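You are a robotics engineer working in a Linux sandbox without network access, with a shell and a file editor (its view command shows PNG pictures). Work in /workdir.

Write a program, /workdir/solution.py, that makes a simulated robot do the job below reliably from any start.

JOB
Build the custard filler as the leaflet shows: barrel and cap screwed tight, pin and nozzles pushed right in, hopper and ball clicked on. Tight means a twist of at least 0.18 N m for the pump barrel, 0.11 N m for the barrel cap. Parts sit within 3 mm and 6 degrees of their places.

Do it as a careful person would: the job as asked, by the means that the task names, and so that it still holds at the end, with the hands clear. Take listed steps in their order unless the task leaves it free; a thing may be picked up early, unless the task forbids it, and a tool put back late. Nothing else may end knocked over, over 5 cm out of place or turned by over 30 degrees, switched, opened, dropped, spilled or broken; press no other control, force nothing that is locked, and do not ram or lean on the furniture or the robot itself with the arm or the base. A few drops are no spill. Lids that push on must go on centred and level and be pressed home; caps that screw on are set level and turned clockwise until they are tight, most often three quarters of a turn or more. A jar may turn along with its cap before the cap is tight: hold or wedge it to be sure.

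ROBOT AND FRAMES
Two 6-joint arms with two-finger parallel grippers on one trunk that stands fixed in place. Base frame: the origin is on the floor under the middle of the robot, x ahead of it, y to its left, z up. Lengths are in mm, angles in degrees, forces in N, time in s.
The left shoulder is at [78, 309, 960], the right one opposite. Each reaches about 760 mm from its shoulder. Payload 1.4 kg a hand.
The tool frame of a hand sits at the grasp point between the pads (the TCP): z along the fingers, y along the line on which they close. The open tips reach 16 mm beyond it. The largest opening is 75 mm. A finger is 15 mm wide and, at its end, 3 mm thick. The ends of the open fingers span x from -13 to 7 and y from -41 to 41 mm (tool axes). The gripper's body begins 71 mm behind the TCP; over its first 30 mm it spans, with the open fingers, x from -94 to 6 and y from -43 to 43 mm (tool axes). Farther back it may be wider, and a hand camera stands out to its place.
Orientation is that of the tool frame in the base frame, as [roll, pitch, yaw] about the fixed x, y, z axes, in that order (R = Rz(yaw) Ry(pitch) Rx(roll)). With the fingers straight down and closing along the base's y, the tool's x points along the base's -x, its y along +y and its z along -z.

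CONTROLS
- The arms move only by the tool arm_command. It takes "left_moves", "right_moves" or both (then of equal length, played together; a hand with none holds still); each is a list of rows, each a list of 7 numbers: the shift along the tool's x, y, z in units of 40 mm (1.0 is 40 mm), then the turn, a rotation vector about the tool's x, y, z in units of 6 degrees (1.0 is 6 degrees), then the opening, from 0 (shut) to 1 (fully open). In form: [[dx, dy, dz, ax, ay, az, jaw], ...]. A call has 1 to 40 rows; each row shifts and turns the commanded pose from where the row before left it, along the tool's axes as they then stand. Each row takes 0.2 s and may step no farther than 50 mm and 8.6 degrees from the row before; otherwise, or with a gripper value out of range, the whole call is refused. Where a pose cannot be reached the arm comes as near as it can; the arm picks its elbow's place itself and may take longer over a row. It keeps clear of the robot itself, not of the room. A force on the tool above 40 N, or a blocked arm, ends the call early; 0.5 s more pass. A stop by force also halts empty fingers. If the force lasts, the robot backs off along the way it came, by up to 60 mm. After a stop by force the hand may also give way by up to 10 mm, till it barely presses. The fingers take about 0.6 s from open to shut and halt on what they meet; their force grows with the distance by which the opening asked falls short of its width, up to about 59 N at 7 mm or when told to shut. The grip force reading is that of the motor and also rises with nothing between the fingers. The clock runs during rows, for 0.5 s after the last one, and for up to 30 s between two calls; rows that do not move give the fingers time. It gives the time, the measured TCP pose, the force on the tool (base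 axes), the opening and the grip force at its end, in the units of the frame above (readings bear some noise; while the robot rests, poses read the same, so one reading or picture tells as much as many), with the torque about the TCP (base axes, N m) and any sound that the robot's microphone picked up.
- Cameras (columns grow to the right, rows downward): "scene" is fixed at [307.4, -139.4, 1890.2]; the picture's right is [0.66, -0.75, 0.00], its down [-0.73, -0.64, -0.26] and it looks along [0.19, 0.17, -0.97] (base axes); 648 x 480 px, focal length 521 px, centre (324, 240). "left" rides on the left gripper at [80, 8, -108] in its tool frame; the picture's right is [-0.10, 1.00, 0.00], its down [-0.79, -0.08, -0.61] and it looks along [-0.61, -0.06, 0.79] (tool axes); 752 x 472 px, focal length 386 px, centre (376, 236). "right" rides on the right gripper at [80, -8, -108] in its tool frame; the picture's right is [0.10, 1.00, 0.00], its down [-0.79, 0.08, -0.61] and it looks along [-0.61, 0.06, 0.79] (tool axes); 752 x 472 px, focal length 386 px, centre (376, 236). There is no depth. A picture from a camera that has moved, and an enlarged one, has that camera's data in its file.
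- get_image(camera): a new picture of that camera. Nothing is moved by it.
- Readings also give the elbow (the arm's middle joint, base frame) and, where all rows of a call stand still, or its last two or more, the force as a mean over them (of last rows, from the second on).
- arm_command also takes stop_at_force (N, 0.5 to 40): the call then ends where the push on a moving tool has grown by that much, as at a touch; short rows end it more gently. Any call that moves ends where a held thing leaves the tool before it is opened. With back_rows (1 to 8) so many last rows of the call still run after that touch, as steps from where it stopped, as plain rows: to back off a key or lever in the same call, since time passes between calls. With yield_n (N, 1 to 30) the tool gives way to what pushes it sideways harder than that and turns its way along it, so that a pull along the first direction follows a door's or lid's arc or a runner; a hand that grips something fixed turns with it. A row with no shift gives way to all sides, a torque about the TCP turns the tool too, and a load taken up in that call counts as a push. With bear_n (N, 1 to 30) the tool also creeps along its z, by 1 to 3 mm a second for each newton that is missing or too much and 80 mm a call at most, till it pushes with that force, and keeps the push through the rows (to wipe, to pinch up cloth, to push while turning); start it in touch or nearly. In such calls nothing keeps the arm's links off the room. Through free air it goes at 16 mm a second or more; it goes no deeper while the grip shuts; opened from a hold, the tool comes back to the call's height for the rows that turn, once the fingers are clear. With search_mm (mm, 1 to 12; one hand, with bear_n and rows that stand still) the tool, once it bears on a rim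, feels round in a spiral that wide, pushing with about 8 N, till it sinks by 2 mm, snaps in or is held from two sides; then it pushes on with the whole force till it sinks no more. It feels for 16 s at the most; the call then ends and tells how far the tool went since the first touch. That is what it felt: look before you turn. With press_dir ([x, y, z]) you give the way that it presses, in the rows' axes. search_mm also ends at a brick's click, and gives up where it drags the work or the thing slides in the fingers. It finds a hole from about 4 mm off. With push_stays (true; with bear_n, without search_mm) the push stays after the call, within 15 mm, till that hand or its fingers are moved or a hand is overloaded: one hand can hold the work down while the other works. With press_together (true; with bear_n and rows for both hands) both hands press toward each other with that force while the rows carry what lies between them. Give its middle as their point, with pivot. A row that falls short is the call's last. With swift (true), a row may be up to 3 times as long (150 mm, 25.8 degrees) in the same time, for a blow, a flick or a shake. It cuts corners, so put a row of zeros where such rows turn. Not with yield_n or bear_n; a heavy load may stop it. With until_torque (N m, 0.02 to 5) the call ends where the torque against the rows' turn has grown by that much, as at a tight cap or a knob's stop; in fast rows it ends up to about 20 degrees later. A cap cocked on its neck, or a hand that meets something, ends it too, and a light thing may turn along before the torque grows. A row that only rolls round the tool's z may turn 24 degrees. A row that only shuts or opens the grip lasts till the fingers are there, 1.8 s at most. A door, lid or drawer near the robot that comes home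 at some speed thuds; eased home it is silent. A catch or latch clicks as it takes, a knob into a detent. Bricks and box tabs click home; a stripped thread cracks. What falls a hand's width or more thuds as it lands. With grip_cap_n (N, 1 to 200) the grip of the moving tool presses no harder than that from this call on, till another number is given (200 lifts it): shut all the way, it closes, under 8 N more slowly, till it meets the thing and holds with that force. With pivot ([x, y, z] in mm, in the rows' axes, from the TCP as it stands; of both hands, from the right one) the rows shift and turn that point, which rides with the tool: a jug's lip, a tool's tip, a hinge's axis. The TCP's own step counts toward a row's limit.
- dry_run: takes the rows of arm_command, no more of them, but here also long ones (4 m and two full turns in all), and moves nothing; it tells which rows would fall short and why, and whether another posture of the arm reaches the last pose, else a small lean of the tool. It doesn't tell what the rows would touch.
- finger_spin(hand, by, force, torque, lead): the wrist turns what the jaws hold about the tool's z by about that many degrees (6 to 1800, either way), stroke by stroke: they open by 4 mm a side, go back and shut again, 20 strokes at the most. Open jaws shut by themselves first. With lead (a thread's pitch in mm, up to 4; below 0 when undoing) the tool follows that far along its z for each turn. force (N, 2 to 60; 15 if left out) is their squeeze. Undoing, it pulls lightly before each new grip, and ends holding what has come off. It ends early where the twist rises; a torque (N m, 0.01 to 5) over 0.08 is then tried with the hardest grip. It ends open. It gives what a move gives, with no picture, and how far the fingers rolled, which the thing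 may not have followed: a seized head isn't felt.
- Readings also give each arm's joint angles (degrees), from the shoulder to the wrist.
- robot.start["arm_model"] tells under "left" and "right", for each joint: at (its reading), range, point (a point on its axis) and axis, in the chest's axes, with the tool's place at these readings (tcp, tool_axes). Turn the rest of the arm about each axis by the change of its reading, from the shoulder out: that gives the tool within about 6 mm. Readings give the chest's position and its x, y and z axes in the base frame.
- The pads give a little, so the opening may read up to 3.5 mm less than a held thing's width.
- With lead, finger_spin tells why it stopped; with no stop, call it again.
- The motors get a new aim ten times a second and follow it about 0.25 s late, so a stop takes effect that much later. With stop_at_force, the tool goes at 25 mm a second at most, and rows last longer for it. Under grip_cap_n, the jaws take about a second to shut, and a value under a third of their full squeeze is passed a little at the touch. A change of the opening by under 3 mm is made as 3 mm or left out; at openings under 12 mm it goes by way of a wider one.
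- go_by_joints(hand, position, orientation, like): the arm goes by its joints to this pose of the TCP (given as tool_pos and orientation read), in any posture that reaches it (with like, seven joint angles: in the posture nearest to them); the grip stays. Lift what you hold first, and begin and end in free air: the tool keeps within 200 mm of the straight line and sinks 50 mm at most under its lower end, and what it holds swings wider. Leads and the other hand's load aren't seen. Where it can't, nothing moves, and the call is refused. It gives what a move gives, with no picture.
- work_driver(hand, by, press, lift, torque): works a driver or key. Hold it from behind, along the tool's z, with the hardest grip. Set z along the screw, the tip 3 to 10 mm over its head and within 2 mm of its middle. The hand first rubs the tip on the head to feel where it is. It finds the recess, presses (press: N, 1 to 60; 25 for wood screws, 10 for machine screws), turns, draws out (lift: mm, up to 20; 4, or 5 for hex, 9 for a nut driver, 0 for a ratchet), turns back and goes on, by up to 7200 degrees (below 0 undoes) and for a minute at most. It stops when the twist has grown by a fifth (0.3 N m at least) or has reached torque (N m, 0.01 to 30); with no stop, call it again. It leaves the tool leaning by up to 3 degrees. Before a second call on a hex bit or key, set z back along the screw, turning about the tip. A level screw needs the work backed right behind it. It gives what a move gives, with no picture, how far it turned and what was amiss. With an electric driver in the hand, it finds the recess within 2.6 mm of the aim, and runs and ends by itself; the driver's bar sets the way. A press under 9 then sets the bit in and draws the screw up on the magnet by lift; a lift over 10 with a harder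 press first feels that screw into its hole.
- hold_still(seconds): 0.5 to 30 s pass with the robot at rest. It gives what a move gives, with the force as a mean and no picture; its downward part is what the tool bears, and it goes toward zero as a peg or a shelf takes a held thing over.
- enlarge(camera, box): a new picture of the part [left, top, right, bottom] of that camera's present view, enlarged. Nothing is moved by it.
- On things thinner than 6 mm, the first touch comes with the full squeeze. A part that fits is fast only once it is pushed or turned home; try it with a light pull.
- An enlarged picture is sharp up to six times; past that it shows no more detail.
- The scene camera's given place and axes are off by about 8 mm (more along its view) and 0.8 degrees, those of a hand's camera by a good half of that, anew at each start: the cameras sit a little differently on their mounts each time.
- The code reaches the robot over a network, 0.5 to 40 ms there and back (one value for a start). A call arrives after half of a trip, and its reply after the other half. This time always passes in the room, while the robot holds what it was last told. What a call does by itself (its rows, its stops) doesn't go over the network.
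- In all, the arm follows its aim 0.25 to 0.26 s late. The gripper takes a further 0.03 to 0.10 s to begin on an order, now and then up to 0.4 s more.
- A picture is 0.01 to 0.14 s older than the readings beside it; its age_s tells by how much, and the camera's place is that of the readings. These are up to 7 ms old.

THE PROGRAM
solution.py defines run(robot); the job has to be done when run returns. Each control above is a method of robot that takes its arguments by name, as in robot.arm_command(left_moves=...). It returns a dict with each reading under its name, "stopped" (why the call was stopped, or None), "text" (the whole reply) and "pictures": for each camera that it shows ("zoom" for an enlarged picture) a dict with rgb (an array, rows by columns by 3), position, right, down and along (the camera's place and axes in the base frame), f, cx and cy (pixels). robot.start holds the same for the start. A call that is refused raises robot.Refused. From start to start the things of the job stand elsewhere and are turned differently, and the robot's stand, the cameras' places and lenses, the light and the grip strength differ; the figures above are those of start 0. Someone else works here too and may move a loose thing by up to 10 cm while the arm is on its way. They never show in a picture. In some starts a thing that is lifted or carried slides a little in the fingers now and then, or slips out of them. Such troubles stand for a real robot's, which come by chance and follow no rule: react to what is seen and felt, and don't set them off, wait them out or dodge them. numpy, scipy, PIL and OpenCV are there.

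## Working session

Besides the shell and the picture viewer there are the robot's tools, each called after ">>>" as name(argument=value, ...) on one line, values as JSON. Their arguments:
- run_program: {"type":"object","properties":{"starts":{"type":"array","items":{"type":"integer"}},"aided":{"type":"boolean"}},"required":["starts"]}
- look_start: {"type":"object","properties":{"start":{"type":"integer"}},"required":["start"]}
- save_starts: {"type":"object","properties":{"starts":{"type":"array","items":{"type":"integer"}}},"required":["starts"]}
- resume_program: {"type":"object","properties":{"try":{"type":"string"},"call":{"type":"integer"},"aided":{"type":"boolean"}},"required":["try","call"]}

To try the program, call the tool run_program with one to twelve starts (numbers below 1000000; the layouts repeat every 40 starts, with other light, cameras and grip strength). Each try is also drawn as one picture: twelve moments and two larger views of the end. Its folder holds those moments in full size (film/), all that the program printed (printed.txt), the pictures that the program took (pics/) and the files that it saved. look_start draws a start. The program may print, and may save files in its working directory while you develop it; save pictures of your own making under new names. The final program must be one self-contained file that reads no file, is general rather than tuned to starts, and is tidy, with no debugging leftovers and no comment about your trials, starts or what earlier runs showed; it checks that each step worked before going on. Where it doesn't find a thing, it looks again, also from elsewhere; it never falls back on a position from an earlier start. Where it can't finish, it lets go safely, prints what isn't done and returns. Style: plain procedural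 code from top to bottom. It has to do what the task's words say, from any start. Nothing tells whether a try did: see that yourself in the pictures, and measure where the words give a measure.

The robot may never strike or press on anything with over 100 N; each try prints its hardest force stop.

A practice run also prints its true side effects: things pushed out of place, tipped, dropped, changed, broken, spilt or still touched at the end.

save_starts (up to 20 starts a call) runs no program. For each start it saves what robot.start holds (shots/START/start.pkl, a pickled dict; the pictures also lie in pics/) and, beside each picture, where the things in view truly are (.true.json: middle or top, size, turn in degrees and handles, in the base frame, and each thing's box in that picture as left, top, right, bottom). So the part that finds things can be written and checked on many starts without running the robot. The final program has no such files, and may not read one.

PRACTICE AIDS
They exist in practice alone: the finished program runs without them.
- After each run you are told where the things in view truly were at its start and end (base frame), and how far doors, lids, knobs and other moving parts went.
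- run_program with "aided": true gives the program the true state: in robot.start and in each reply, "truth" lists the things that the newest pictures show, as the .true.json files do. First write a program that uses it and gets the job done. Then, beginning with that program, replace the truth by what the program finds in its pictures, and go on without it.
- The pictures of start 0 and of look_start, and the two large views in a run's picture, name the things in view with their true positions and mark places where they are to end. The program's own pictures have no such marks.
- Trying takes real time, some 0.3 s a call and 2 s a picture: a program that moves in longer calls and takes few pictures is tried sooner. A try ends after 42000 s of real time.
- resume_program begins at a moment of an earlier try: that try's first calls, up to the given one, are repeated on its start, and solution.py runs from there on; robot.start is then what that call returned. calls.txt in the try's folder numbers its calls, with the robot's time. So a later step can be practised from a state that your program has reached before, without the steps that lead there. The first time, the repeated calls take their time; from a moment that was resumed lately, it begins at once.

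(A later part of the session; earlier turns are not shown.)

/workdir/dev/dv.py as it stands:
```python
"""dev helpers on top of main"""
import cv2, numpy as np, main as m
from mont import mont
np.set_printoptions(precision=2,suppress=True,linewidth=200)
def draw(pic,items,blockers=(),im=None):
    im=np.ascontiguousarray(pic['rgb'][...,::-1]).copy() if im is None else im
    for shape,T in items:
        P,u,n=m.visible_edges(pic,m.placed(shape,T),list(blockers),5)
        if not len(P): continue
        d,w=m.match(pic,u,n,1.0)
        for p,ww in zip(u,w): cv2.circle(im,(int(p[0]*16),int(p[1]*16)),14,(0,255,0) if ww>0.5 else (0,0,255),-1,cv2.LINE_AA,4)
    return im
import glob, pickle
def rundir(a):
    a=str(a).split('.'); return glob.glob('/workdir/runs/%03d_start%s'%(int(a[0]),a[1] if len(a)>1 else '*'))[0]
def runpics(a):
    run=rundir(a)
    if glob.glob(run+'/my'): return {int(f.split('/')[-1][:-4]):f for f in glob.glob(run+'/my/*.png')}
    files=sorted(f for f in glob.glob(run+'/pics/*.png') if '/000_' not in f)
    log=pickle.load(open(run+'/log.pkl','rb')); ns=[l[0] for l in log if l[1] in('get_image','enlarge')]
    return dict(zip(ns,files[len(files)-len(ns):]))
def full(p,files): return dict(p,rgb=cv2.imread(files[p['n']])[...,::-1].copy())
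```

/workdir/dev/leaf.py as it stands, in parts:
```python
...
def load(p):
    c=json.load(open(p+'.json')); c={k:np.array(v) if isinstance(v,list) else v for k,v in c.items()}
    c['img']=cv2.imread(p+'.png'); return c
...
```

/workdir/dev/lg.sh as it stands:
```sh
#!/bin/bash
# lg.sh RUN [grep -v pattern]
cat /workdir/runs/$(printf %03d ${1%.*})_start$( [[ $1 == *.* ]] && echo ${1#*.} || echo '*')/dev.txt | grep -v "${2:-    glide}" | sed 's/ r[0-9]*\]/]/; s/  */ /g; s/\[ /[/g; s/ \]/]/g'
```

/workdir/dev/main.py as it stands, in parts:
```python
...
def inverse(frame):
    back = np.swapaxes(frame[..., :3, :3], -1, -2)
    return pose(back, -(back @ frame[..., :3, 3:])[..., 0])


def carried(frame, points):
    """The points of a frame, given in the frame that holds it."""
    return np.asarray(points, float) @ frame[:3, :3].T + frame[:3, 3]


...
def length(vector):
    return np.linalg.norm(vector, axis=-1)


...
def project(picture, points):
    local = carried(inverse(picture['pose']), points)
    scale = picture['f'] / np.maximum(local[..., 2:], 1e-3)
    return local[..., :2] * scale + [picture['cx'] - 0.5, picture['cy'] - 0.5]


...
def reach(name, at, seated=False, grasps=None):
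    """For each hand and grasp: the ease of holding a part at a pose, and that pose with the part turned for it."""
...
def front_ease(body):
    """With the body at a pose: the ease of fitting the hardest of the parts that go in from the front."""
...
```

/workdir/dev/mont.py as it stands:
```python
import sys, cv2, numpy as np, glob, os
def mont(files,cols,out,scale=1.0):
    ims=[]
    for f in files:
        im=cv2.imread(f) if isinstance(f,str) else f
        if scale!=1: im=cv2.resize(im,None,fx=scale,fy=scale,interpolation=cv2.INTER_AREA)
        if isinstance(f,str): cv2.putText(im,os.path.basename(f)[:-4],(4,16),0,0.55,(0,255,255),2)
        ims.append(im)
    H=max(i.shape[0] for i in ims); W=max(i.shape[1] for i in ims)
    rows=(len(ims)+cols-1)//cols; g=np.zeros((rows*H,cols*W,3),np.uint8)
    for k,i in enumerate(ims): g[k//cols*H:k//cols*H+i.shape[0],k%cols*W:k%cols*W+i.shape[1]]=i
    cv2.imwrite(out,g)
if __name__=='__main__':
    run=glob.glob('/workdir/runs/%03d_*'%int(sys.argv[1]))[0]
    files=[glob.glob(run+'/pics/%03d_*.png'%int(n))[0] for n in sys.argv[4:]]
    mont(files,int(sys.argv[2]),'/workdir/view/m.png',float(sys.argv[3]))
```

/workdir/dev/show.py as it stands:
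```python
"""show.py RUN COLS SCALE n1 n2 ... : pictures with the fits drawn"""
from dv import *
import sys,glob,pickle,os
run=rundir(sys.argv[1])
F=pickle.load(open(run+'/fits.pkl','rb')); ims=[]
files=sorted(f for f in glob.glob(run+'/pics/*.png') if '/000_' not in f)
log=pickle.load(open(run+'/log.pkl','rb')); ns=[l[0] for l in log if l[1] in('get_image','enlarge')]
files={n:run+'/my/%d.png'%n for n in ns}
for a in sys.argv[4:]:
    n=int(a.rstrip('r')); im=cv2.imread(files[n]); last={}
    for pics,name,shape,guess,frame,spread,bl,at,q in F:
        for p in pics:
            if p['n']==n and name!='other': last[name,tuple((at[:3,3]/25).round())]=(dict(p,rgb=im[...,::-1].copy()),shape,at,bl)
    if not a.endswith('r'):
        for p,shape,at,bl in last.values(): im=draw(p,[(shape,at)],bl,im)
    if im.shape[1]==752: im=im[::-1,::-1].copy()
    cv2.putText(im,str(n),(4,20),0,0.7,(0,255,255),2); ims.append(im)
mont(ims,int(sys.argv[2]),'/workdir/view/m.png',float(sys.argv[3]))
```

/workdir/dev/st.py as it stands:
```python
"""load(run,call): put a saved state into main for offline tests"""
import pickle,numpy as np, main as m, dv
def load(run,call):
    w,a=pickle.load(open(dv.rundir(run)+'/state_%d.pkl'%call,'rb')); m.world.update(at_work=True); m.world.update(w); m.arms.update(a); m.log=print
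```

```bash
cd /workdir/dev; ./lg.sh 89.97 cat | awk -F'[][ ]' '$2>=1358 && $2<=1382' | grep -v "runup\|trim\|glide" | cut -c1-140 | head -40; echo ...; ./lg.sh 89.97 cat | awk -F'[][ ]' '$2>=1538 && $2<=2024' | grep "grasp\|rescue\|pinch\|candidate\|entered\|gap" | cut -c1-140 | head -50; cat src/e_looking.py
```

```text
[1358 1784s] fit body [1357] q 0.62 d [-0.3 -1.6 -0.8 -0.4 -0.1 0.2]
[1358 1784s] fit body [1357, 1358] q 0.62 d [0.6 -1.4 0.1 -0.4 0. 0.]
[1358 1784s] look nozzle 1 
[1358 1784s] fit nozzle [1358] q 0.58 d [-0.6 -2. -0.4 0.2 -0. 1.4]
[1358 1784s] SEATED nozzle 1 0.58 [-0.8 -2. -0.4 0.2 -0. 1.4] verr 
[1358 1784s] STATE nozzle 1
[1358 1784s] grasp nozzle 2 right tilt 6 0.38 False
[1363 1806s] fit nozzle [1363] q 0.43 d [7.4 6.6 5.9 0.3 0.4 0.1]
[1363 1806s] fit nozzle [1363] q 0.43 d [7.1 6.6 6.2 0.3 0.8 0.4]
[1368 1812s] search ('nozzle 2',) 0.82 [206.8 -79. 26.7 -0.6 -2.3 0.]
[1368 1812s] search ('nozzle 2',) 0.00 None
[1368 1812s] fit nozzle [1367] q 0.63 d [0. 0. 0.7 -0.1 -0.3 -0.]
[1368 1812s] candidate nozzle 2 0 0.82 [np.float64(0.82)]
[1368 1812s] grasp nozzle 2 right tilt 10 0.38 False
[1372 1826s] fit nozzle [1372] q 0.38 d [2.1 0.7 1.3 -0.1 -0.1 -0.7]
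[1372 1826s] fit nozzle [1372] q 0.38 d [1.9 0.6 1.7 -0.5 -0.3 -0.9]
[1372 1826s] search ('nozzle 2',) 0.00 None
[1372 1826s] search ('nozzle 2',) 0.00 None
[1372 1826s] search ('nozzle 2',) 0.00 None
[1377 1833s] search ('nozzle 2',) 0.67 [206.4 -72. 19.2 -0. -1.2 0.]
[1377 1833s] search ('nozzle 2',) 0.00 None
[1377 1833s] candidate nozzle 2 3 0.67 [np.float64(0.4)]
[1381 1838s] search ('nozzle 2',) 0.58 [203.5 -75.4 16.9 4.5 0.5 0.9]
[1381 1838s] search ('nozzle 2',) 0.00 None
[1381 1838s] fit nozzle [1380] q 0.35 d [-0.5 0.2 -1.2 0.1 0.2 0.7]
[1381 1838s] candidate nozzle 2 4 0.58 [np.float64(0.57)]
[1381 1838s] search ('nozzle 2',) 0.00 None
[1381 1838s] search ('nozzle 2',) 0.00 None
[1381 1838s] search ('nozzle 2',) 0.00 None
...
[1542 2133s] candidate nozzle 2 62 0.64 [np.float64(0.57)]
[1571 2210s] candidate nozzle 2 4 0.54 [np.float64(0.54)]
[1599 2261s] candidate nozzle 2 20 0.62 [np.float64(0.4)]
[1620 2305s] candidate nozzle 2 25 0.57 [np.float64(0.43)]
[1700 2445s] candidate nozzle 2 52 0.54 [np.float64(0.4)]
[1737 2520s] candidate nozzle 2 62 0.66 [np.float64(0.63)]
[1737 2520s] grasp nozzle 2 right tilt 22 0.37 False
[1746 2541s] candidate nozzle 2 3 0.52 [np.float64(0.4)]
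[1750 2546s] candidate nozzle 2 4 0.58 [np.float64(0.58)]
[1754 2557s] candidate nozzle 2 8 0.53 [np.float64(0.4)]
[1778 2596s] candidate nozzle 2 20 0.63 [np.float64(0.4)]
[1799 2641s] candidate nozzle 2 25 0.66 [np.float64(0.42)]
[1879 2780s] candidate nozzle 2 52 0.63 [np.float64(0.4)]
[1917 2856s] candidate nozzle 2 62 0.67 [np.float64(0.65)]
[1917 2856s] grasp nozzle 2 right tilt 18 0.37 False
[1930 2880s] candidate nozzle 2 3 0.69 [np.float64(0.79), np.float64(0.79)]
[1930 2880s] grasp nozzle 2 right tilt 10 0.38 False
[1942 2904s] gap 19.0 for 19.8 [0.5 -0. -3.5 0.6 0.5 0.7]
[1945 2906s] pinch nozzle 2 [0.4 1.1 3.7]
[1950 2916s] grasp nozzle 2 right tilt 42 1.13 True
[1962 2931s] gap 18.5 for 19.8 [0.8 0. -0.8 0.1 0. 0.1]
[1965 2933s] pinch nozzle 2 [0.4 -0.4 -1.1]
[1982 2960s] STATE entered nozzle 2
[2024 3034s] grasp hopper right tilt 58 0.78 False
# ---------------------------------------------------------------- looking

BODY_MIDDLE = np.array([0, -20, 60.0])
BODY_INSIDE = filling(BODY, -99, 0, 100)
BOARD = box(-455, 475, -185, 140, -100, 0)


def camera_pose(picture):
    return pose(np.array([picture['right'], picture['down'], picture['along']]).T, picture['position'])


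def snap(camera, points=None):
    """A picture from a camera, or an enlarged one that takes in the given points."""
    if camera in arms and not arms[camera].get('rested'):
        note(controls.hold_still(seconds=0.5))
        arms[camera]['rested'] = True
    if points is None:
        picture = controls.get_image(camera=camera)['pictures'][camera]
    else:
        whole = {**world['cameras'][camera], 'pose': eye_of(camera)}
        size = np.array([whole['cx'], whole['cy']])
        pixels = project(whole, points)
        half = size * np.clip((np.ptp(pixels, axis=0) / 2 / size).max(), 0.3, 0.95)
        middle = np.clip((pixels.min(0) + pixels.max(0)) / 2, half, 2 * size - half)
        window = [int(round(edge)) for edge in (*(middle - half), *(middle + half))]
        picture = controls.enlarge(camera=camera, box=window)['pictures']['zoom']
    picture = dict(picture, pose=eye_of(camera), hand=[])
    if camera in arms:
        picture['hand'] = placed(hand_shape(arms[camera]['gap']), tool_of(camera))
    return picture


def eye_of(camera):
    return tool_of(camera) @ arms[camera]['mount'] if camera in arms else camera_pose(world['cameras'][camera])


def corners(middle, radius):
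    return middle + radius * np.vstack([np.eye(3), -np.eye(3)])


def viewpoint(hand, target, away, tilt, swing=0, roll=0):
    """A free pose from which the hand's camera sees a point past the fingers, from about that far and at about that tilt."""
    heading = heading_of(target[:2] - [60, 300 * SIDE[hand]]) + swing
    for more, less in sorted(itertools.product((0, 40, 80, -40, 130, -80, 190, 260, -120), (0, 15, 30, 45)),
                             key=lambda change: max(change[0], -2 * change[0]) + 7 * change[1]):
        eye = shift(target) @ pointing(heading, tilt - less) @ turn(Z, roll) @ shift((away + more) * np.array([0.45, 0, -0.89]))
        tool = eye @ shift(-arms[hand]['mount'][:3, 3])
        joints = joints_for(hand, tool)
        if (room_in_joints(joints) > 8 and clearance(hand, [joints], 75, things())[0] > 35
                and not hidden(STAND, target[None], eye[:3, 3], -20)[0]):
            return tool
    return None


def find_body():
    """Seeks the body all over the scene camera's picture, by its edges."""
    picture = snap('scene')
    places = np.array([[x, y, 750.0] for x in range(150, 800, 9) for y in range(-650, 650, 9)])
    places = places[in_view(picture, places, [])]
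    tiles, candidates = np.unique(places[:, :2] // 330, axis=0, return_inverse=True)[1], []
    for tile in (places[tiles == k] for k in range(tiles.max() + 1)):
        for yaw in range(0, 360, 8):
            at = shift(tile.mean(0)) @ turn(Z, yaw)
            points, _, normals = visible_edges(picture, placed(BODY[:6], at), [], 9)
            if len(points) > 40:
                pixels = project(picture, tile[:, None] + (points - at[:3, 3]))
                scores = edge_score(picture, pixels, normals, 2) / len(points)
                candidates.append((scores.max(), shift(tile[scores.argmax()]) @ turn(Z, yaw)))
    fits = [fit([picture], BODY, at, at, [6, 6, 12, 0.5, 0.5, 3])
            for _, at in sorted(candidates, key=lambda candidate: -candidate[0])[:10]]
    at = max(fits, key=lambda result: result[1])[0]
    close = snap('scene', corners(carried(at, BODY_MIDDLE), 170))
    at, quality = fit([close], BODY, at, at, [4, 4, 12, 0.6, 0.6, 1.5])
    return shift(at[:3, 3]) @ turn(Z, heading_of(at[:, 0])), quality


def calibrate_camera(hand, pictures):
    """Finds where the camera sits on the hand, from the open fingers in its pictures."""
    arm = arms[hand]
    lines = [(np.array(edge[k:k + 2]) + [0, arm['gap'] / 2, 0]) * [1, side, 1]
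             for side in (1, -1) for edge in FINGER_EDGES for k in range(len(edge) - 1)]
    shape = [dict(frame=np.eye(4), lines=lines, middle=np.zeros(3), radius=0, opaque=False)]
    pictures = [dict(picture, pose=arm['mount'], hand=[]) for picture in pictures]
    error, quality = fit(pictures, shape, np.eye(4), arm['mount'], [4, 4, 4, 0.4, 0.4, 0.4])
    if quality > 0.35:
        arm['mount'] = inverse(error) @ arm['mount']


def calibrate_joints(views, first_guess):
    """Finds the offsets of the joint readings and the body's pose that explain the hand cameras' views of it."""
    def misfit(numbers):
        body, errors = first_guess @ shift(numbers[12:15]) @ turn(Z, numbers[15]), []
        for hand, joints, seen in views:
            eye = links(hand, joints + numbers[:12].reshape(2, 6)[list(SIDE).index(hand)])[-1] @ arms[hand]['mount']
            errors.extend(untwist(inverse(body @ shift(BODY_MIDDLE)) @ eye @ seen @ shift(BODY_MIDDLE)) * [1, 1, 1, 5, 5, 5])
        return np.r_[errors, numbers / ([1.5] * 12 + [15, 15, 15, 1.5])]

    numbers = least_squares(misfit, np.zeros(16), loss='soft_l1', f_scale=2).x
    arms['left']['offsets'], arms['right']['offsets'] = numbers[:6], numbers[6:12]
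    world['body'] = world['board'] = first_guess @ shift(numbers[12:15]) @ turn(Z, numbers[15])


def nearer_hand(point):
    return min(SIDE, key=lambda hand: length(point[:2] - [60, 300 * SIDE[hand]]))


def mind_unseen():
    """Keeps the arms as high over the board as the tallest part whose place is not known."""
    height = max(np.ptp(kind(name)['edges'][:, 2]) for name in SEATS if name not in {**world['loose'], **world['fitted']})
    world['unseen'] = placed([box(-500, 520, -200, 150, 0, height + 5)], world['board'])


def look_at(target, *view):
    """A list with an enlarged picture of a point from the nearer hand, or an empty one if that has no such view."""
    hand = nearer_hand(target)
    tool = viewpoint(hand, target, *view)
    if tool is None or arms[hand]['held']:
        return []
    if arms[hand]['jaw'] < 75:
        open_jaw(hand, 75)
    travel(hand, tool)
    return [dict(snap(hand, corners(target, 75)), wood=wood_colour(snap(hand)))]


def calibrate(hand, views, first_guess):
    """Looks at the body and the board from several sides, to correct the hand's camera and joint readings."""
    pictures, known = [], 0
    for x, *view in ((0, 400, 15), (0, 270, 45, 0, -20), (0, 290, 35, 30), (0, 290, 35, -30, 15), (0, 380, 45),
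                     (0, 450, 55, 0, 20), (0, 450, 40, -20), (-220, 380, 10), (-370, 340, 20, 15), (-340, 340, 20, -20),
                     (220, 380, 10), (370, 340, 20, -15), (340, 340, 20, 20)):
        target = carried(world['body'], BODY_MIDDLE if x == 0 else [x, 10, 20])
        tool = viewpoint(hand, target, *view) if (known < 4 if x == 0 else nearer_hand(target) == hand) else None
        if tool is None:
            continue
        travel(hand, tool)
        settle(hand, tool)
        pictures.append(dict(snap(hand), joints=arms[hand]['joints']))
        if in_view(pictures[-1], carried(world['body'], BODY_INSIDE), []).mean() < 0.4:
            continue
        seen, middle = world['body'], world['body'] @ shift(BODY_MIDDLE)
        for spread in ([6, 6, 6, 1, 1, 1] if known else [16, 16, 16, 2.5, 2.5, 2.5], [3, 3, 3, 0.7, 0.7, 0.7]):
            seen, quality = fit(pictures[-1:], BODY, seen, middle, spread)
        if quality > 0.45:
            known += 1
            views.append((hand, arms[hand]['joints'], inverse(pictures[-1]['pose']) @ seen))
            calibrate_joints(views, first_guess)
    if not views:
        raise Trouble('the %s camera does not find the body' % hand)
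    calibrate_camera(hand, pictures)
    calibrate_joints(views, first_guess)
    return pictures


def wood_colour(picture):
    wood = carried(world['board'], np.mgrid[-440:450:12, -170:120:12, 0:1].reshape(3, -1).T)
    wood = wood[in_view(picture, wood, things() + STAND)]
    return np.median(colours(picture, wood), 0) if len(wood) >= 10 else None


def likeness(picture, part):
    """A copy of the picture whose colours tell how much each pixel has the colour of a part."""
    colours(picture, Z)
    off = (picture['colours'] - picture['wood'] - part['colour']) / (0.3 * np.abs(part['colour']) + [0.07, 0.05, 0.45])
    return dict(picture, colours=np.exp(-0.5 * (off ** 2).sum(2)))


def contrast(like, part, at, places=np.zeros(3)):
    """How much more a part's colour shows inside its outline than around it, with its pose shifted to each place."""
    return sum(sign * colours(like, places[..., None, :] + carried(at, part[key])).mean(-1)
               for sign, key in ((1, 'inside'), (-1, 'around')))


def peg_shows(pictures, at):
    """How well the handle's peg and hole are found. Only they tell which way round it lies."""
    bar, *rest = kind('handle')['shape']
    return fit(pictures, rest, at, at, [0.7] * 3 + [0] * 3, placed([bar], at))[1]


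def confirm(views, name, at, slope):
    """Fits a loose part in the views that show it best. Gives its pose, and how well its edges and colour agree."""
    part, others, worths = kind(name), things([name]) + STAND, []
    shares = [in_view(picture, carried(at, part['skin']), others).mean() for picture, _ in views]
    order = np.argsort([length(picture['pose'][:3, 3] - at[:3, 3]) for picture, _ in views])
    for picture, like in [views[k] for k in order if shares[k] > max(0.4, max(shares) - 0.15 - slope)][:3]:
        wide = 4 + 0.15 * length(part['skin'] - part['middle']).max() * (not worths)
        spread = [wide, wide, 1.5 + slope / 4, slope, slope, 0 if part['axis'] is Z and at[2, 2] > 0.9 else wide / 2 + slope]
        frame, sides, results = shift(carried(at, part['middle'])) @ turn(Z, heading_of(at[:, 0])), [0], []
        if name == 'handle':  # its long edges are all alike, so it is tried from side to side
            sides, spread = (0, -7, 7, -14, 14)[:3 if worths else 5], [wide, 2, 1.5 + slope / 4, slope, slope / 3, 1 + slope / 2]
        for side in sides:
            found, worth = fit([picture], part['shape'], shift(side * frame[:3, 1]) @ at, frame, spread, others)
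            worth += 0.4 * (peg_shows([picture], found) - 0.3) if name == 'handle' else 0
            results.append((worth + 0.5 * contrast(like, part, found), found))
        worth, found = max(results, key=lambda result: result[0])
        at, worths = found if worth > max(worths, default=0) else at, sorted(worths + [worth])[-2:]
    apart = distance(others, carried(at, part['skin'])).min() > -1 - slope / 2
    return at, apart * (sum(worths) + 0.1) / (len(worths) + 0.25)


def views_of(pictures, name):
    return [(picture, likeness(picture, kind(name))) for picture in pictures if picture['wood'] is not None]


def search(pictures, name, fallen):
    """Seeks a part in pictures. Gives a pose, and how well it fits.

    A part that stands on the board as it was laid out is sought by its colour. One that may have fallen is sought in
    every lie, on the table and on the body too, and by its edges as well.
    """
    part, others, views = kind(name), things([name]) + STAND, views_of(pictures, name)
    step = 90 if not fallen else 6 if name == 'handle' else 15
    facings = np.array([world['board'] @ turn(Z, yaw) @ lie for lie in part['lies'][:None if fallen else 1]
                        for yaw in range(0, 360, 360 if part['axis'] is Z and lie[2, 2] > 0.9 else step)])
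    middles = facings[:, :3] @ [*part['middle'], 1]
    facings = shift(-middles * [1, 1, 0] - world['board'][2, 3] * Z) @ facings
    places = np.mgrid[-560:580:4, -290:200:4, 0:1].reshape(3, -1).T
    inland = -distance([BOARD], places - 50 * Z)
    places = carried(world['board'], places - np.outer(12 * (inland < 0), Z))[(inland > 15) | fallen]
    for level, rise in ((6, 11.6), (30, 50)):  # on the body's plate and block
        places[distance(placed(BODY[:2], world['body']), places + level * Z) < 0, 2] += rise * fallen
    up = (middles[:, 2].min() - world['board'][2, 3]) * Z
    places = places[distance(others, places + up) > (2 if fallen else 8)]
    scores, counts = np.zeros((len(facings), len(places))), np.full(len(places), 0.3)
    for picture, like in views:
        seen = in_view(picture, places + up, others)
        counts += seen
        if not fallen:
            seen &= colours(dict(like, colours=cv2.dilate(like['colours'], np.ones((25, 25)))), places + up) > 0.4
        for facing, row in zip(facings, scores if seen.any() else ()):
            row[seen] += contrast(like, part, facing, places[seen])
            if fallen:
                centre = np.median(places[seen], 0)
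                points, _, normals = visible_edges(dict(picture, hand=[]), placed(part['shape'], shift(centre) @ facing), [], 12)
                pixels = project(picture, places[seen, None] + (points - centre))
                row[seen] += 1.5 * edge_score(picture, pixels, normals, 6) / (len(points) + 5)
    results = []
    for k in peaks(places, scores.max(0) / counts, 20, 3 if fallen else 6):
        near = np.flatnonzero(length(places - places[k]) < 13)
        for way in peaks(facings[:, :3, :3].reshape(-1, 9), scores[:, near].max(1), 0.6, 4 if fallen else 2):
            at = shift(places[near[(scores[way] / counts)[near].argmax()]]) @ facings[way]
            results.append(confirm(views, name, at, 8 * fallen))
    return max(results, key=lambda result: max(result[1], 0.5), default=(None, 0))  # of poor fits, the likeliest place


def find_again(name, near):
    """Seeks a part in close pictures of spot after spot, the nearest first. Two views have to agree on it."""
    world['loose'].pop(name, None)
    mind_unseen()
    spots = carried(world['board'], np.mgrid[-495:530:113, -230:131:90, 10:11].reshape(3, -1).T)
    spots = np.vstack([[*near[:2], spots[0, 2]], spots])
    ways, best = ((250, 15, 0), (250, 35, 25), (250, 35, -25)), (None, 0.5)
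    for count, (spot, k) in enumerate(sorted(itertools.product(spots, range(3)),
                                             key=lambda look: length(look[0] - spots[0]) + 140 * look[1])[:70]):
        pictures = look_at(spot, *ways[k])
        at, worth = search(pictures, name, True)
        if worth > best[1]:
            middle = carried(at, kind(name)['middle'])
            more = next(filter(None, (look_at(middle, *way) for way in (ways[k - 1], ways[k - 2], (300, 22, 12), (300, 22, -12)))), [])
            results = [confirm(views_of(pictures + more, name), name, guess, 8) for guess in (at, search(more, name, True)[0])
                       if guess is not None and length(carried(guess, kind(name)['middle']) - middle) < 25]
            best = max([best] + [(at, worth * (1 if more else 0.85)) for at, worth in results], key=lambda result: result[1])
            log('  candidate', name, count, round(worth, 2), [round(result[1], 2) for result in results])  #dev
        if best[1] > max(0.59 if kind(name)['opaque'] else 0.51, 0.66 - 0.015 * count):
            break
    world['unseen'] = []
    if best[0] is None:
        raise Trouble('the %s is not to be found' % name)
    world['loose'][name] = best[0]


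def get_ready():
    """Finds the body, calibrates both arms on it, and finds the parts."""
    world.update(cameras=controls.start['pictures'], loose={}, fitted={}, unseen=[], cradles=[], snaps=0, clicked=set())
    for hand in SIDE:
        arms[hand] = dict(offsets=np.zeros(6), lag=np.array([FRICTION_LAG] * 2), jaw=75, held=None, home=True, stays=[])
    note(controls.start)
    for hand, arm in arms.items():
        arm['mount'] = inverse(tool_of(hand)) @ camera_pose(world['cameras'][hand])
    for swing in (0, -50, 45):
        for hand in SIDE:
            set_aim(hand, HOME + [swing, 0, 0, 0, 0, 0])
        at, quality = find_body()
        if quality > 0.42:
            break
    else:
        raise Trouble('the filler body is not to be seen')
    for hand in SIDE if swing else ():
        set_aim(hand, HOME)
    world.update(body=at, board=at, body_in_scene=at, body_lost=False)
    mind_unseen()
    views = []
    pictures = {hand: calibrate(hand, views, at) for hand in SIDE}
    for hand, arm in arms.items():
        for picture in pictures[hand]:
            tool = links(hand, picture['joints'] + arm['offsets'])[-1]
            picture.update(pose=tool @ arm['mount'], hand=placed(hand_shape(75), tool))
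            picture['wood'] = wood_colour(picture)
    doubtful = {}
    for name in sorted(SEATS, key=lambda name: list(KIT).index(name.split()[0])):  # the plainest first
        found, worth = search(pictures['left'] + pictures['right'], name, False)
        (world['loose'] if worth > 0.63 else doubtful)[name] = world['board'] if found is None else found
    for name, guess in doubtful.items():
        find_again(name, carried(guess, kind(name)['middle']))
    world['cradles'] = things(['body'] + [name for name in SEATS if not kind(name)['rest']])
    world['unseen'] = []
```

```bash
cd /workdir/dev; ls /workdir/runs/089_start97/my | sort -n | awk -F. '$1>=1355 && $1<=1385' | tr '\n' ' '; python3 show.py 89.97 3 0.55 1362 1367 1368 1372 1376 1377
```

```text
1357.png 1358.png 1363.png 1367.png 1368.png 1372.png 1376.png 1377.png 1380.png 1381.png 1384.png 1385.png Traceback (most recent call last):
  File "/workdir/dev/show.py", line 10, in <module>
    n=int(a.rstrip('r')); im=cv2.imread(files[n]); last={}
                                        ~~~~~^^^
KeyError: 1362
```

```bash
cd /workdir/dev; python3 show.py 89.97 3 0.6 1363 1367 1368 1372 1376 1377; cat src/c_vision.py
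```

```text
# ---------------------------------------------------------------- fitting shapes to pictures
# A picture carries its camera's pose in the base frame, and the shape of the hand that hides some of it.

def project(picture, points):
    local = carried(inverse(picture['pose']), points)
    scale = picture['f'] / np.maximum(local[..., 2:], 1e-3)
    return local[..., :2] * scale + [picture['cx'] - 0.5, picture['cy'] - 0.5]


def in_view(picture, points, blockers):
    pixels, eye = project(picture, points), picture['pose'][:3, 3]
    seen = ((pixels > 3) & (pixels < np.array(picture['rgb'].shape[1::-1]) - 4)).all(1)
    seen[seen] = ~hidden(picture['hand'], points[seen], eye, -1.2)
    seen[seen] = ~hidden(blockers, points[seen], eye, 0.25)
    return seen


def visible_edges(picture, shape, blockers, spacing):
    """Points on the shape's edges that the picture should show, their pixels and the edges' normals there."""
    eye = picture['pose'][:3, 3]
    away = length(carried(shape[0]['frame'], shape[0]['middle']) - eye)
    points, directions = outline(shape, eye, spacing * max(away, 80) / picture['f'])
    seen = in_view(picture, points, shape + blockers)
    pixels = project(picture, points[seen])
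    along = project(picture, points[seen] + 0.1 * directions[seen]) - pixels
    return points[seen], pixels, along[:, ::-1] * [-1, 1] / (length(along)[:, None] + 1e-9)


def gradients(picture):
    if 'gradients' not in picture:
        smooth = cv2.GaussianBlur(np.sqrt(picture['rgb'].astype('f4') + 20) * 24, (0, 0), 0.9)
        picture['gradients'] = [cv2.Sobel(smooth, cv2.CV_32F, k, 1 - k, scale=1 / 8) for k in (1, 0)]
        picture['grain'] = max(1.0, 2.5 * float(np.median(length(picture['gradients'][0][::4, ::4]))))
    return picture['gradients']


def edge_maps(picture, blur):
    """How much each pixel looks like an edge, for eight directions of its normal. Kept in bytes, as hundredths."""
    if 'maps' not in picture:
        gx, gy = gradients(picture)
        xx, xy, yy = (cv2.GaussianBlur(np.einsum('ijk,ijk->ij', a, b), (0, 0), 0.7)
                      for a, b in ((gx, gx), (gx, gy), (gy, gy)))
        across = [np.sqrt(np.maximum(0, cos * cos * xx + 2 * cos * sin * xy + sin * sin * yy))
                  for angle in np.arange(8) * np.pi / 8 for cos, sin in [np.float32([np.cos(angle), np.sin(angle)])]]
        picture['maps'] = {0: [np.int8(100 * np.maximum(0, across[k] - 1.5 * across[k - 4]) / (across[k] + 2 * picture['grain']))
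                               for k in range(8)]}
    maps = picture['maps']
    if blur not in maps:
        peaked = [cv2.GaussianBlur(m, (0, 0), blur) - cv2.blur(m, (int(8 * blur + 9) | 1,) * 2) for m in np.float32(maps[0])]
        maps[blur] = np.int8(np.rint(blur * np.array(peaked)).clip(-127, 127))
    return maps[blur]


def edge_score(picture, pixels, normals, blur):
    """How well edge points lie on the picture's edges; the points run along the last axis but one."""
    maps = edge_maps(picture, blur)
    way = np.rint(np.arctan2(normals[..., 1], normals[..., 0]) * 8 / np.pi).astype(int) % 8
    at = np.rint(pixels.clip(0, np.array(maps.shape[:0:-1]) - 1)).astype(int)
    return maps[way, at[..., 1], at[..., 0]].sum(-1) / 100


def match(picture, pixels, normals, sigma):
    """For each edge point: how far along its normal the picture's edge lies, and how sure that is (0 to 1)."""
    gx, gy = gradients(picture)
    steps = np.arange(-int(3 * sigma + 2.5), int(3 * sigma + 2.5) + 1)
    nx, ny, along, across = normals[:, :1], normals[:, 1:], 0, 0
    for side in (-1.5, 0, 1.5):
        x, y = np.float32(pixels[:, :1] + steps * nx + side * ny), np.float32(pixels[:, 1:] + steps * ny - side * nx)
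        a, b = cv2.remap(gx, x, y, cv2.INTER_CUBIC), cv2.remap(gy, x, y, cv2.INTER_CUBIC)
        across = across + (a * nx[..., None] + b * ny[..., None]) / 3
        along = along + (a * ny[..., None] - b * nx[..., None]) / 3
    before, here, after = (length(across)[:, k:len(steps) - 2 + k] for k in range(3))
    peak = (here > before) & (here >= after)
    offset = steps[1:-1] + np.where(peak, 0.5 * (before - after) / np.minimum(before - 2 * here + after, -1e-6), 0)
    strength = np.maximum(0, here - 1.5 * length(along)[:, 1:-1]) ** 2 / (here ** 2 + (1.5 * picture['grain']) ** 2)
    weight = peak * strength * np.sqrt(here / (here.max(1)[:, None] + 1e-6)) * np.exp(-0.5 * (offset / sigma) ** 2)
    total = weight.sum(1)
    return (weight * offset).sum(1) / (total + 1e-9), total / (total + 0.15)


def fit(pictures, shape, guess, frame, spread, blockers=()):
    """Moves a shape from a guessed pose until its edges lie on those of the pictures.

    spread tells how far off the guess may be: shifts along the axes of frame, then turns about them.
    Gives the pose and the share of its edges that were found.
    """
    spread = np.array(spread, float)

    def moved(x):
        return frame @ twist(x * spread) @ inverse(frame)

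    def linearise(x, spacing):
        views, now = [], moved(x)
        nudges = [moved(x + 0.01 * unit) @ inverse(now) for unit in np.eye(6)]
        for picture in pictures:
            points, pixels, normals = visible_edges(picture, placed(shape, now @ guess), list(blockers), spacing)
            if len(points):
                slopes = np.stack([project(picture, carried(nudge, points)) - pixels for nudge in nudges], 2) / 0.01
                views.append((picture, pixels, normals, slopes))
        return views

    rng, x = np.random.default_rng(0), np.zeros(6)
    views = linearise(x, 5)
    total = sum(len(view[1]) for view in views)
    if total < 10:
        return guess, 0.0
    metric = sum(np.einsum('iak,ial->kl', view[3], view[3]) for view in views) / total
    size = np.sqrt(np.trace(metric))
    views = [(picture, *(array[keep] for array in arrays)) for picture, *arrays in views
             for keep in [rng.random(len(arrays[0])) < 300 / total]]

    def best(trials, blur, count):
        score = sum(edge_score(picture, pixels + (trials @ slopes.reshape(-1, 6).T).reshape(len(trials), -1, 2),
                               normals, blur) for picture, pixels, normals, slopes in views)
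        return trials[np.argsort(0.0015 * (trials ** 2).sum(1) - score / min(total, 300))[:count]]

    trials = rng.normal(size=(int(np.clip(120 * size, 500, 4000)), 6)) * 1.3 * (spread > 0)
    for blur in [b for b in (6, 3, 3, 1.5, 1.5, 1.5) if b <= max(1.5, size / 2.5)]:
        trials = best(trials, blur, 25)
        scatter = np.linalg.cholesky(np.linalg.inv(metric * 6 / blur ** 2 + 3 * np.eye(6)))
        trials = np.vstack([trials, np.repeat(trials, 20, 0) + rng.normal(size=(500, 6)) @ scatter.T * (spread > 0)])
    x, quality = best(trials, 1.5, 1)[0], 0.0
    for sigma in (2.5, 1.5, 1.0, 1.0):
        stiffness, pull, weights = np.eye(6), -x, []
        for picture, pixels, normals, slopes in linearise(x, 5):
            offset, weight = match(picture, pixels, normals, sigma)
            rows = np.einsum('ia,iak->ik', normals, slopes)
            stiffness = stiffness + 0.4 * rows.T @ (rows * weight[:, None])
            pull = pull + 0.4 * rows.T @ (weight * offset)
            weights.extend(weight)
        x, quality = x + np.linalg.solve(stiffness, pull), sum(weights) / (len(weights) + 5)
    return twist(untwist(moved(x) @ guess)), quality


def peaks(places, scores, apart, count):
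    """The indices of the best places that lie some way apart."""
    found, scores = [], scores.copy()
    while len(found) < count and scores.max(initial=0) > 0:
        found.append(scores.argmax())
        scores[length(places - places[found[-1]]) < apart] = 0
    return found


def colours(picture, points):
    """The logarithms of red / green, blue / green and brightness where the picture shows the points."""
    if 'colours' not in picture:
        red, green, blue = np.log(cv2.GaussianBlur(picture['rgb'].astype('f4'), (0, 0), 1.2) + 12).transpose(2, 0, 1)
        picture['colours'] = np.dstack([red - green, blue - green, green])
    at = np.rint(project(picture, points).clip(0, np.array(picture['rgb'].shape[1::-1]) - 1)).astype(int)
    return picture['colours'][at[..., 1], at[..., 0]]
```

View /workdir/view/m.png

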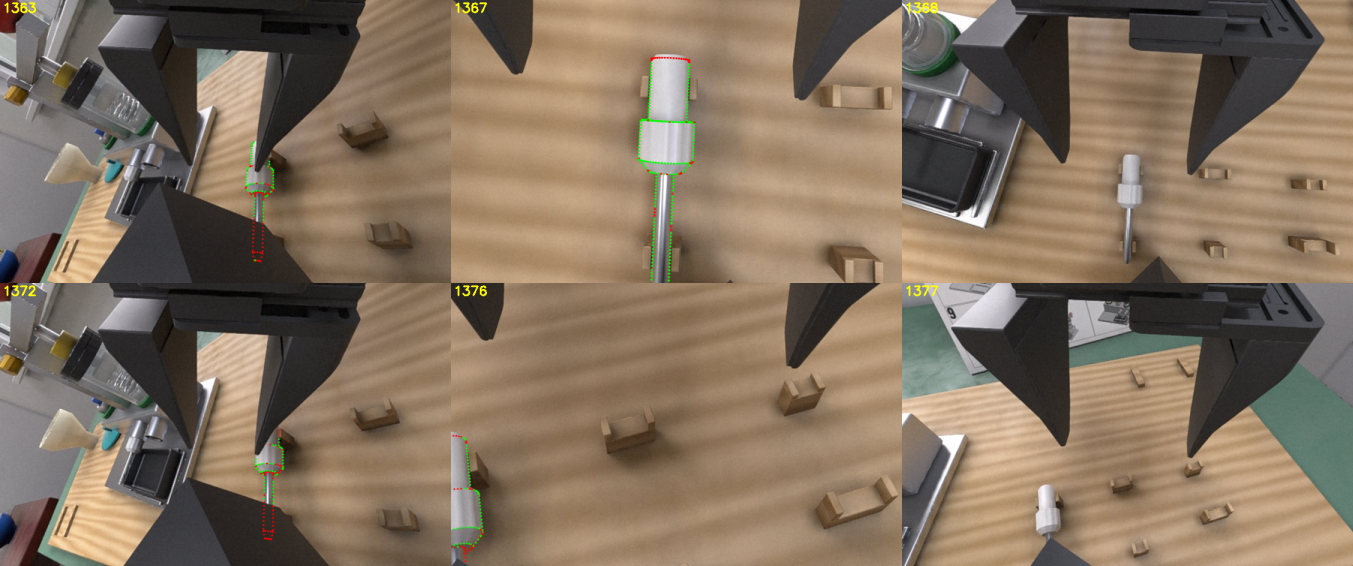

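```bash
cd /workdir/dev; cat show.py | head -30; python3 - <<'E'
import pickle,dv
d=pickle.load(open(dv.rundir('89.97')+'/fits.pkl','rb')) if 0 else None
E
cat dv.py | head -60; grep -n "def hidden" -A28 src/a_geometry.py
```

```text
"""show.py RUN COLS SCALE n1 n2 ... : pictures with the fits drawn"""
from dv import *
import sys,glob,pickle,os
run=rundir(sys.argv[1])
F=pickle.load(open(run+'/fits.pkl','rb')); ims=[]
files=sorted(f for f in glob.glob(run+'/pics/*.png') if '/000_' not in f)
log=pickle.load(open(run+'/log.pkl','rb')); ns=[l[0] for l in log if l[1] in('get_image','enlarge')]
files={n:run+'/my/%d.png'%n for n in ns}
for a in sys.argv[4:]:
    n=int(a.rstrip('r')); im=cv2.imread(files[n]); last={}
    for pics,name,shape,guess,frame,spread,bl,at,q in F:
        for p in pics:
            if p['n']==n and name!='other': last[name,tuple((at[:3,3]/25).round())]=(dict(p,rgb=im[...,::-1].copy()),shape,at,bl)
    if not a.endswith('r'):
        for p,shape,at,bl in last.values(): im=draw(p,[(shape,at)],bl,im)
    if im.shape[1]==752: im=im[::-1,::-1].copy()
    cv2.putText(im,str(n),(4,20),0,0.7,(0,255,255),2); ims.append(im)
mont(ims,int(sys.argv[2]),'/workdir/view/m.png',float(sys.argv[3]))
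"""dev helpers on top of main"""
import cv2, numpy as np, main as m
from mont import mont
np.set_printoptions(precision=2,suppress=True,linewidth=200)
def draw(pic,items,blockers=(),im=None):
    im=np.ascontiguousarray(pic['rgb'][...,::-1]).copy() if im is None else im
    for shape,T in items:
        P,u,n=m.visible_edges(pic,m.placed(shape,T),list(blockers),5)
        if not len(P): continue
        d,w=m.match(pic,u,n,1.0)
        for p,ww in zip(u,w): cv2.circle(im,(int(p[0]*16),int(p[1]*16)),14,(0,255,0) if ww>0.5 else (0,0,255),-1,cv2.LINE_AA,4)
    return im
import glob, pickle
def rundir(a):
    a=str(a).split('.'); return glob.glob('/workdir/runs/%03d_start%s'%(int(a[0]),a[1] if len(a)>1 else '*'))[0]
def runpics(a):
    run=rundir(a)
    if glob.glob(run+'/my'): return {int(f.split('/')[-1][:-4]):f for f in glob.glob(run+'/my/*.png')}
    files=sorted(f for f in glob.glob(run+'/pics/*.png') if '/000_' not in f)
    log=pickle.load(open(run+'/log.pkl','rb')); ns=[l[0] for l in log if l[1] in('get_image','enlarge')]
    return dict(zip(ns,files[len(files)-len(ns):]))
def full(p,files): return dict(p,rgb=cv2.imread(files[p['n']])[...,::-1].copy())
189:def hidden(shape, points, eye, slack):
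190-    """Which points a shape hides from eye, when it is shrunk by slack (or grown, if that is below zero)."""
191-    result = np.zeros(len(points), bool)
192-    span = length(eye - points)
193-    rays = (points - eye) / span[:, None]
194-    for solid in shape:
195-        middle = carried(solid['frame'], solid['middle']) - eye
196-        near = np.flatnonzero(middle @ middle - (rays @ middle) ** 2 < (solid['radius'] + 1 + 2 * abs(slack)) ** 2)
197-        if not solid['opaque'] or not len(near):
198-            continue
199-        back = np.linalg.inv(solid['frame'])
200-        p = carried(back, points[near])
201-        v = carried(back, eye) - p
202-        with np.errstate(divide='ignore', invalid='ignore'):
203-            if 'planes' in solid:
204-                speed = v @ solid['planes'][:, :3].T
205-                t = -(p @ solid['planes'][:, :3].T + solid['planes'][:, 3] + slack) / speed
206-                result[near] |= np.where(speed < 0, t, 0).max(1).clip(0) < np.where(speed >= 0, t, 1).min(1).clip(None, 1)
207-                continue
208-            first = max(6 * slack, 0) / span[near]
209-            for (r0, z0, _), (r1, z1, _) in zip(solid['profile'], solid['profile'][1:]):
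210-                if z0 == z1:
211-                    t = (z0 - p[:, 2]) / v[:, 2]
212-                    r = length(p[:, :2] + t[:, None] * v[:, :2])
213-                    result[near] |= (t > first) & (t < 1) & (r >= min(r0, r1)) & (r < max(r0, r1) - slack)
214-                    continue
215-                k = (r1 - r0) / (z1 - z0)
216-                r = r0 + k * (p[:, 2] - z0) - slack * np.sign(z1 - z0) * np.hypot(1, k)
217-                a = v[:, 0] ** 2 + v[:, 1] ** 2 - (k * v[:, 2]) ** 2
```

```bash
cd /workdir/dev; cat > t61.py <<'E'
from dv import *
import pickle,sys
run=rundir('89.97'); F=pickle.load(open(run+'/fits.pkl','rb')); ims=[]
P={}
for pics,name,shape,guess,frame,spread,bl,at,q in F:
    for p in pics: P[p['n']]=p
for n in (1363,1372,1377,1368):
    im=cv2.imread(run+'/my/%d.png'%n)
    if n in P:
        p=dict(P[n],rgb=im[...,::-1].copy()); print(n,p['pose'][:3,3])
        c=np.array([[x,y,z] for x in (-90,190) for y in (-420,420) for z in (825,895)],float)
        for a in c:
            for b in c:
                if (a!=b).sum()==1:
                    pts=np.linspace(a,b,800); loc=m.carried(m.inverse(p['pose']),pts); u=m.project(p,pts[loc[:,2]>10])
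                    for q in u:
                        if abs(q).max()<2000: cv2.circle(im,(int(q[0]),int(q[1])),1,(0,255,0) if a[2]+b[2]>1780 else (0,0,255),-1)
        ims.append(im[::-1,::-1].copy())
mont(ims,2,'/workdir/view/m.png',0.9)
E
python3 t61.py
```

```text
1363 [  80.55 -463.48  896.65]
1372 [  90.32 -466.18  911.15]
```

View /workdir/view/m.png

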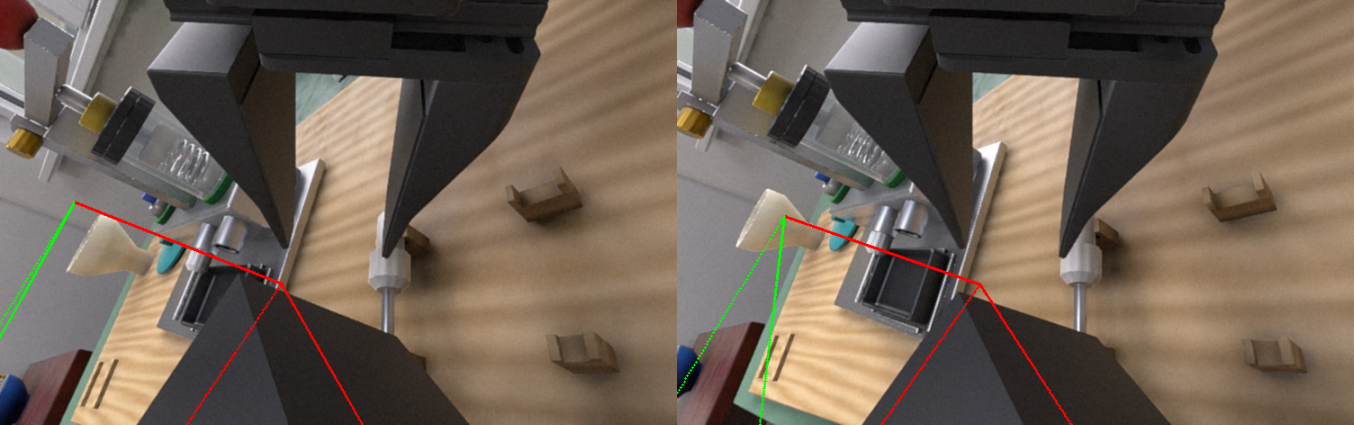

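```bash
cd /workdir/dev; cat > t61.py <<'E'
from dv import *
import pickle,sys
run=rundir(sys.argv[1]); F=pickle.load(open(run+'/fits.pkl','rb')); ims=[]
P={}
for pics,name,shape,guess,frame,spread,bl,at,q in F:
    for p in pics: P[p['n']]=p
cor=np.array([[190,-420,815.]]); sel=[]
for n,p in P.items():
    if abs(p['cx']-376)>2 or p['f']>420: continue
    u=m.project(p,cor)[0]; d=m.length(p['pose'][:3,3]-cor[0])
    if 30<u[0]<720 and 30<u[1]<440 and d<330 and m.carried(m.inverse(p['pose']),cor)[0,2]>0 and all(m.length(p['pose'][:3,3]-P[k]['pose'][:3,3])>45 for k in sel): sel.append(n)
print(sel)
lo,hi=float(sys.argv[2]),float(sys.argv[3])
for n in sel[:6]:
    im=cv2.imread(run+'/my/%d.png'%n)
    p=dict(P[n],rgb=im[...,::-1].copy()); print(n,p['pose'][:3,3])
    c=np.array([[x,y,z] for x in (-90,190) for y in (-420,420) for z in (lo,hi)],float)
    for a in c:
        for b in c:
            if (a!=b).sum()==1:
                pts=np.linspace(a,b,300); loc=m.carried(m.inverse(p['pose']),pts); u=m.project(p,pts[loc[:,2]>10])
                for q in u:
                    if abs(q).max()<2000: cv2.circle(im,(int(q[0]),int(q[1])),1,(0,255,0) if a[2]+b[2]>2*hi-1 else (0,0,255),-1)
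    ims.append(im[::-1,::-1].copy())
mont(ims,3,'/workdir/view/m.png',0.6)
E
python3 t61.py 89.97 785 840
```

```text
[51, 1180, 1363]
51 [ 191.69 -146.02  961.91]
1180 [ 105.79 -472.96  945.84]
1363 [  80.55 -463.48  896.65]
```

View /workdir/view/m.png

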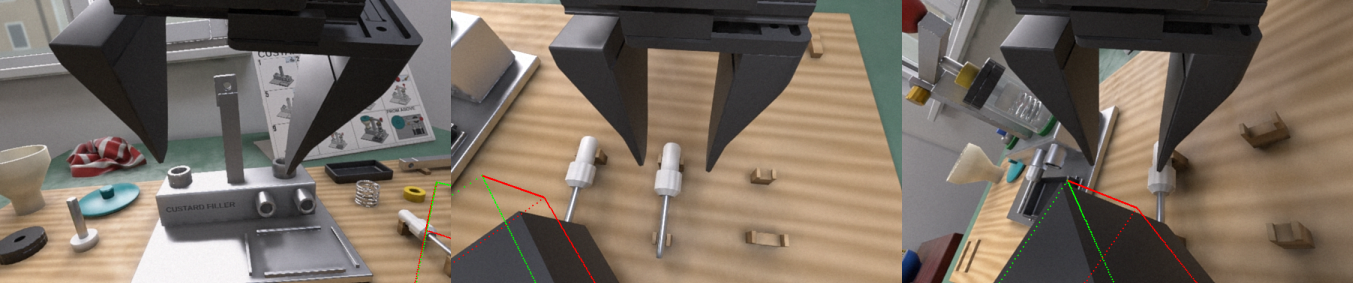

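```bash
cd /workdir/dev; cat > t62.py <<'E'
from dv import *
import pickle
from scipy.optimize import least_squares
F=pickle.load(open(rundir('89.97')+'/fits.pkl','rb')); P={p['n']:p for f in F for p in f[0]}
for obs in ({1180:(633,118),1363:(488,168),1372:(434,145)},{1180:(539,99),1363:(312,99),1372:(278,97)}):
    r=least_squares(lambda x:np.concatenate([m.project(P[n],x[None])[0]-u for n,u in obs.items()]),[170,-420,830.]); print(r.x,r.fun)
E
python3 t62.py
```

```text
[ 149.2  -435.9   862.73] [ 5.55 -5.85 -4.14  4.66 -1.74  2.33]
[ 154.79 -432.4   795.27] [-1.52 -2.47 -4.96  0.22  6.65  1.47]
```

```bash
cd /workdir/dev; cat > t63.py <<'E'
import st, main as m, numpy as np, pickle, dv, cv2
S0=list(m.STAND); S1=S0+[m.box(-90,155,-436,436,793,865)]
for run,call in (('89.97',1176),('88.62',1219),('88.64',1134),('88.84',1169),('88.97',1055)):
    st.load(run,call); m.log=lambda *a:0
    for S in (S0,S1):
        m.STAND=S; out=[]
        for name in ('pin','nozzle 1','nozzle 2'):
            if name in m.world['loose']:
                e=m.reach(name,m.world['loose'][name])[0][1]; out.append((name,e.max().round(2),(e>0).sum()))
        print(run,out,round(m.front_ease(m.world['body']),2))
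F=pickle.load(open(dv.rundir('89.97')+'/fits.pkl','rb')); files=dv.runpics('89.97')
for pics,name,shape,guess,frame,spread,bl,at,q in F:
    if pics[0]['n'] in (1363,1372,1180,1193):
        print(pics[0]['n'],round(q,2),round(m.fit([dv.full(p,files) for p in pics],shape,guess,frame,spread,list(bl)+S1[-1:])[1],2))
E
python3 t63.py
```

```text
89.97 [('nozzle 1', np.float64(1.11), np.int64(13)), ('nozzle 2', np.float64(0.78), np.int64(6))] 0.36
89.97 [('nozzle 1', np.float64(1.09), np.int64(11)), ('nozzle 2', np.float64(0.66), np.int64(4))] 0.36
88.62 [('nozzle 1', np.float64(0.78), np.int64(5)), ('nozzle 2', np.float64(1.09), np.int64(12))] 0.94
88.62 [('nozzle 1', np.float64(0.78), np.int64(4)), ('nozzle 2', np.float64(1.09), np.int64(10))] 0.94
88.64 [('nozzle 1', np.float64(1.11), np.int64(13)), ('nozzle 2', np.float64(0.78), np.int64(7))] 0.83
88.64 [('nozzle 1', np.float64(1.09), np.int64(12)), ('nozzle 2', np.float64(0.72), np.int64(5))] 0.83
88.84 [('nozzle 1', np.float64(0.78), np.int64(6)), ('nozzle 2', np.float64(1.1), np.int64(12))] 0.87
88.84 [('nozzle 1', np.float64(0.78), np.int64(4)), ('nozzle 2', np.float64(1.1), np.int64(10))] 0.87
88.97 [('pin', np.float64(1.15), np.int64(15)), ('nozzle 1', np.float64(1.11), np.int64(11)), ('nozzle 2', np.float64(0.78), np.int64(6))] 0.73
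88.97 [('pin', np.float64(1.13), np.int64(15)), ('nozzle 1', np.float64(1.1), np.int64(9)), ('nozzle 2', np.float64(0.67), np.int64(4))] 0.73
1180 0.44 0.44
1180 0.45 0.45
1193 0.42 0.42
1193 0.42 0.42
1363 0.43 0.52
1363 0.43 0.52
1372 0.38 0.47
1372 0.38 0.47
```

```bash
cd /workdir/dev; for r in 82.21 82.22 82.26 83.20 83.23 83.24 83.25 88.62 88.64 88.84 89.80 89.82 89.83 89.97; do ./lg.sh $r cat | awk -v r=$r '/ grasp /{w=1; n=$4; next} /pick miss|search/{w=0} w&&/ fit /&&$4!="other"{if(q[$4]==""||$7<q[$4])q[$4]=$7} END{s=r; for(k in q) if(q[k]<0.5) s=s" "k" "q[k]; print s}'; done
```

```text
82.21 cap 0.15
82.22 cone 0.11 nozzle 0.38
82.26 cone 0.14
83.20
83.23
83.24 spring 0.09 nozzle 0.11
83.25
88.62 nozzle 0.40
88.64 nozzle 0.46
88.84
89.80
89.82
89.83
89.97 cone 0.10 nozzle 0.36
```

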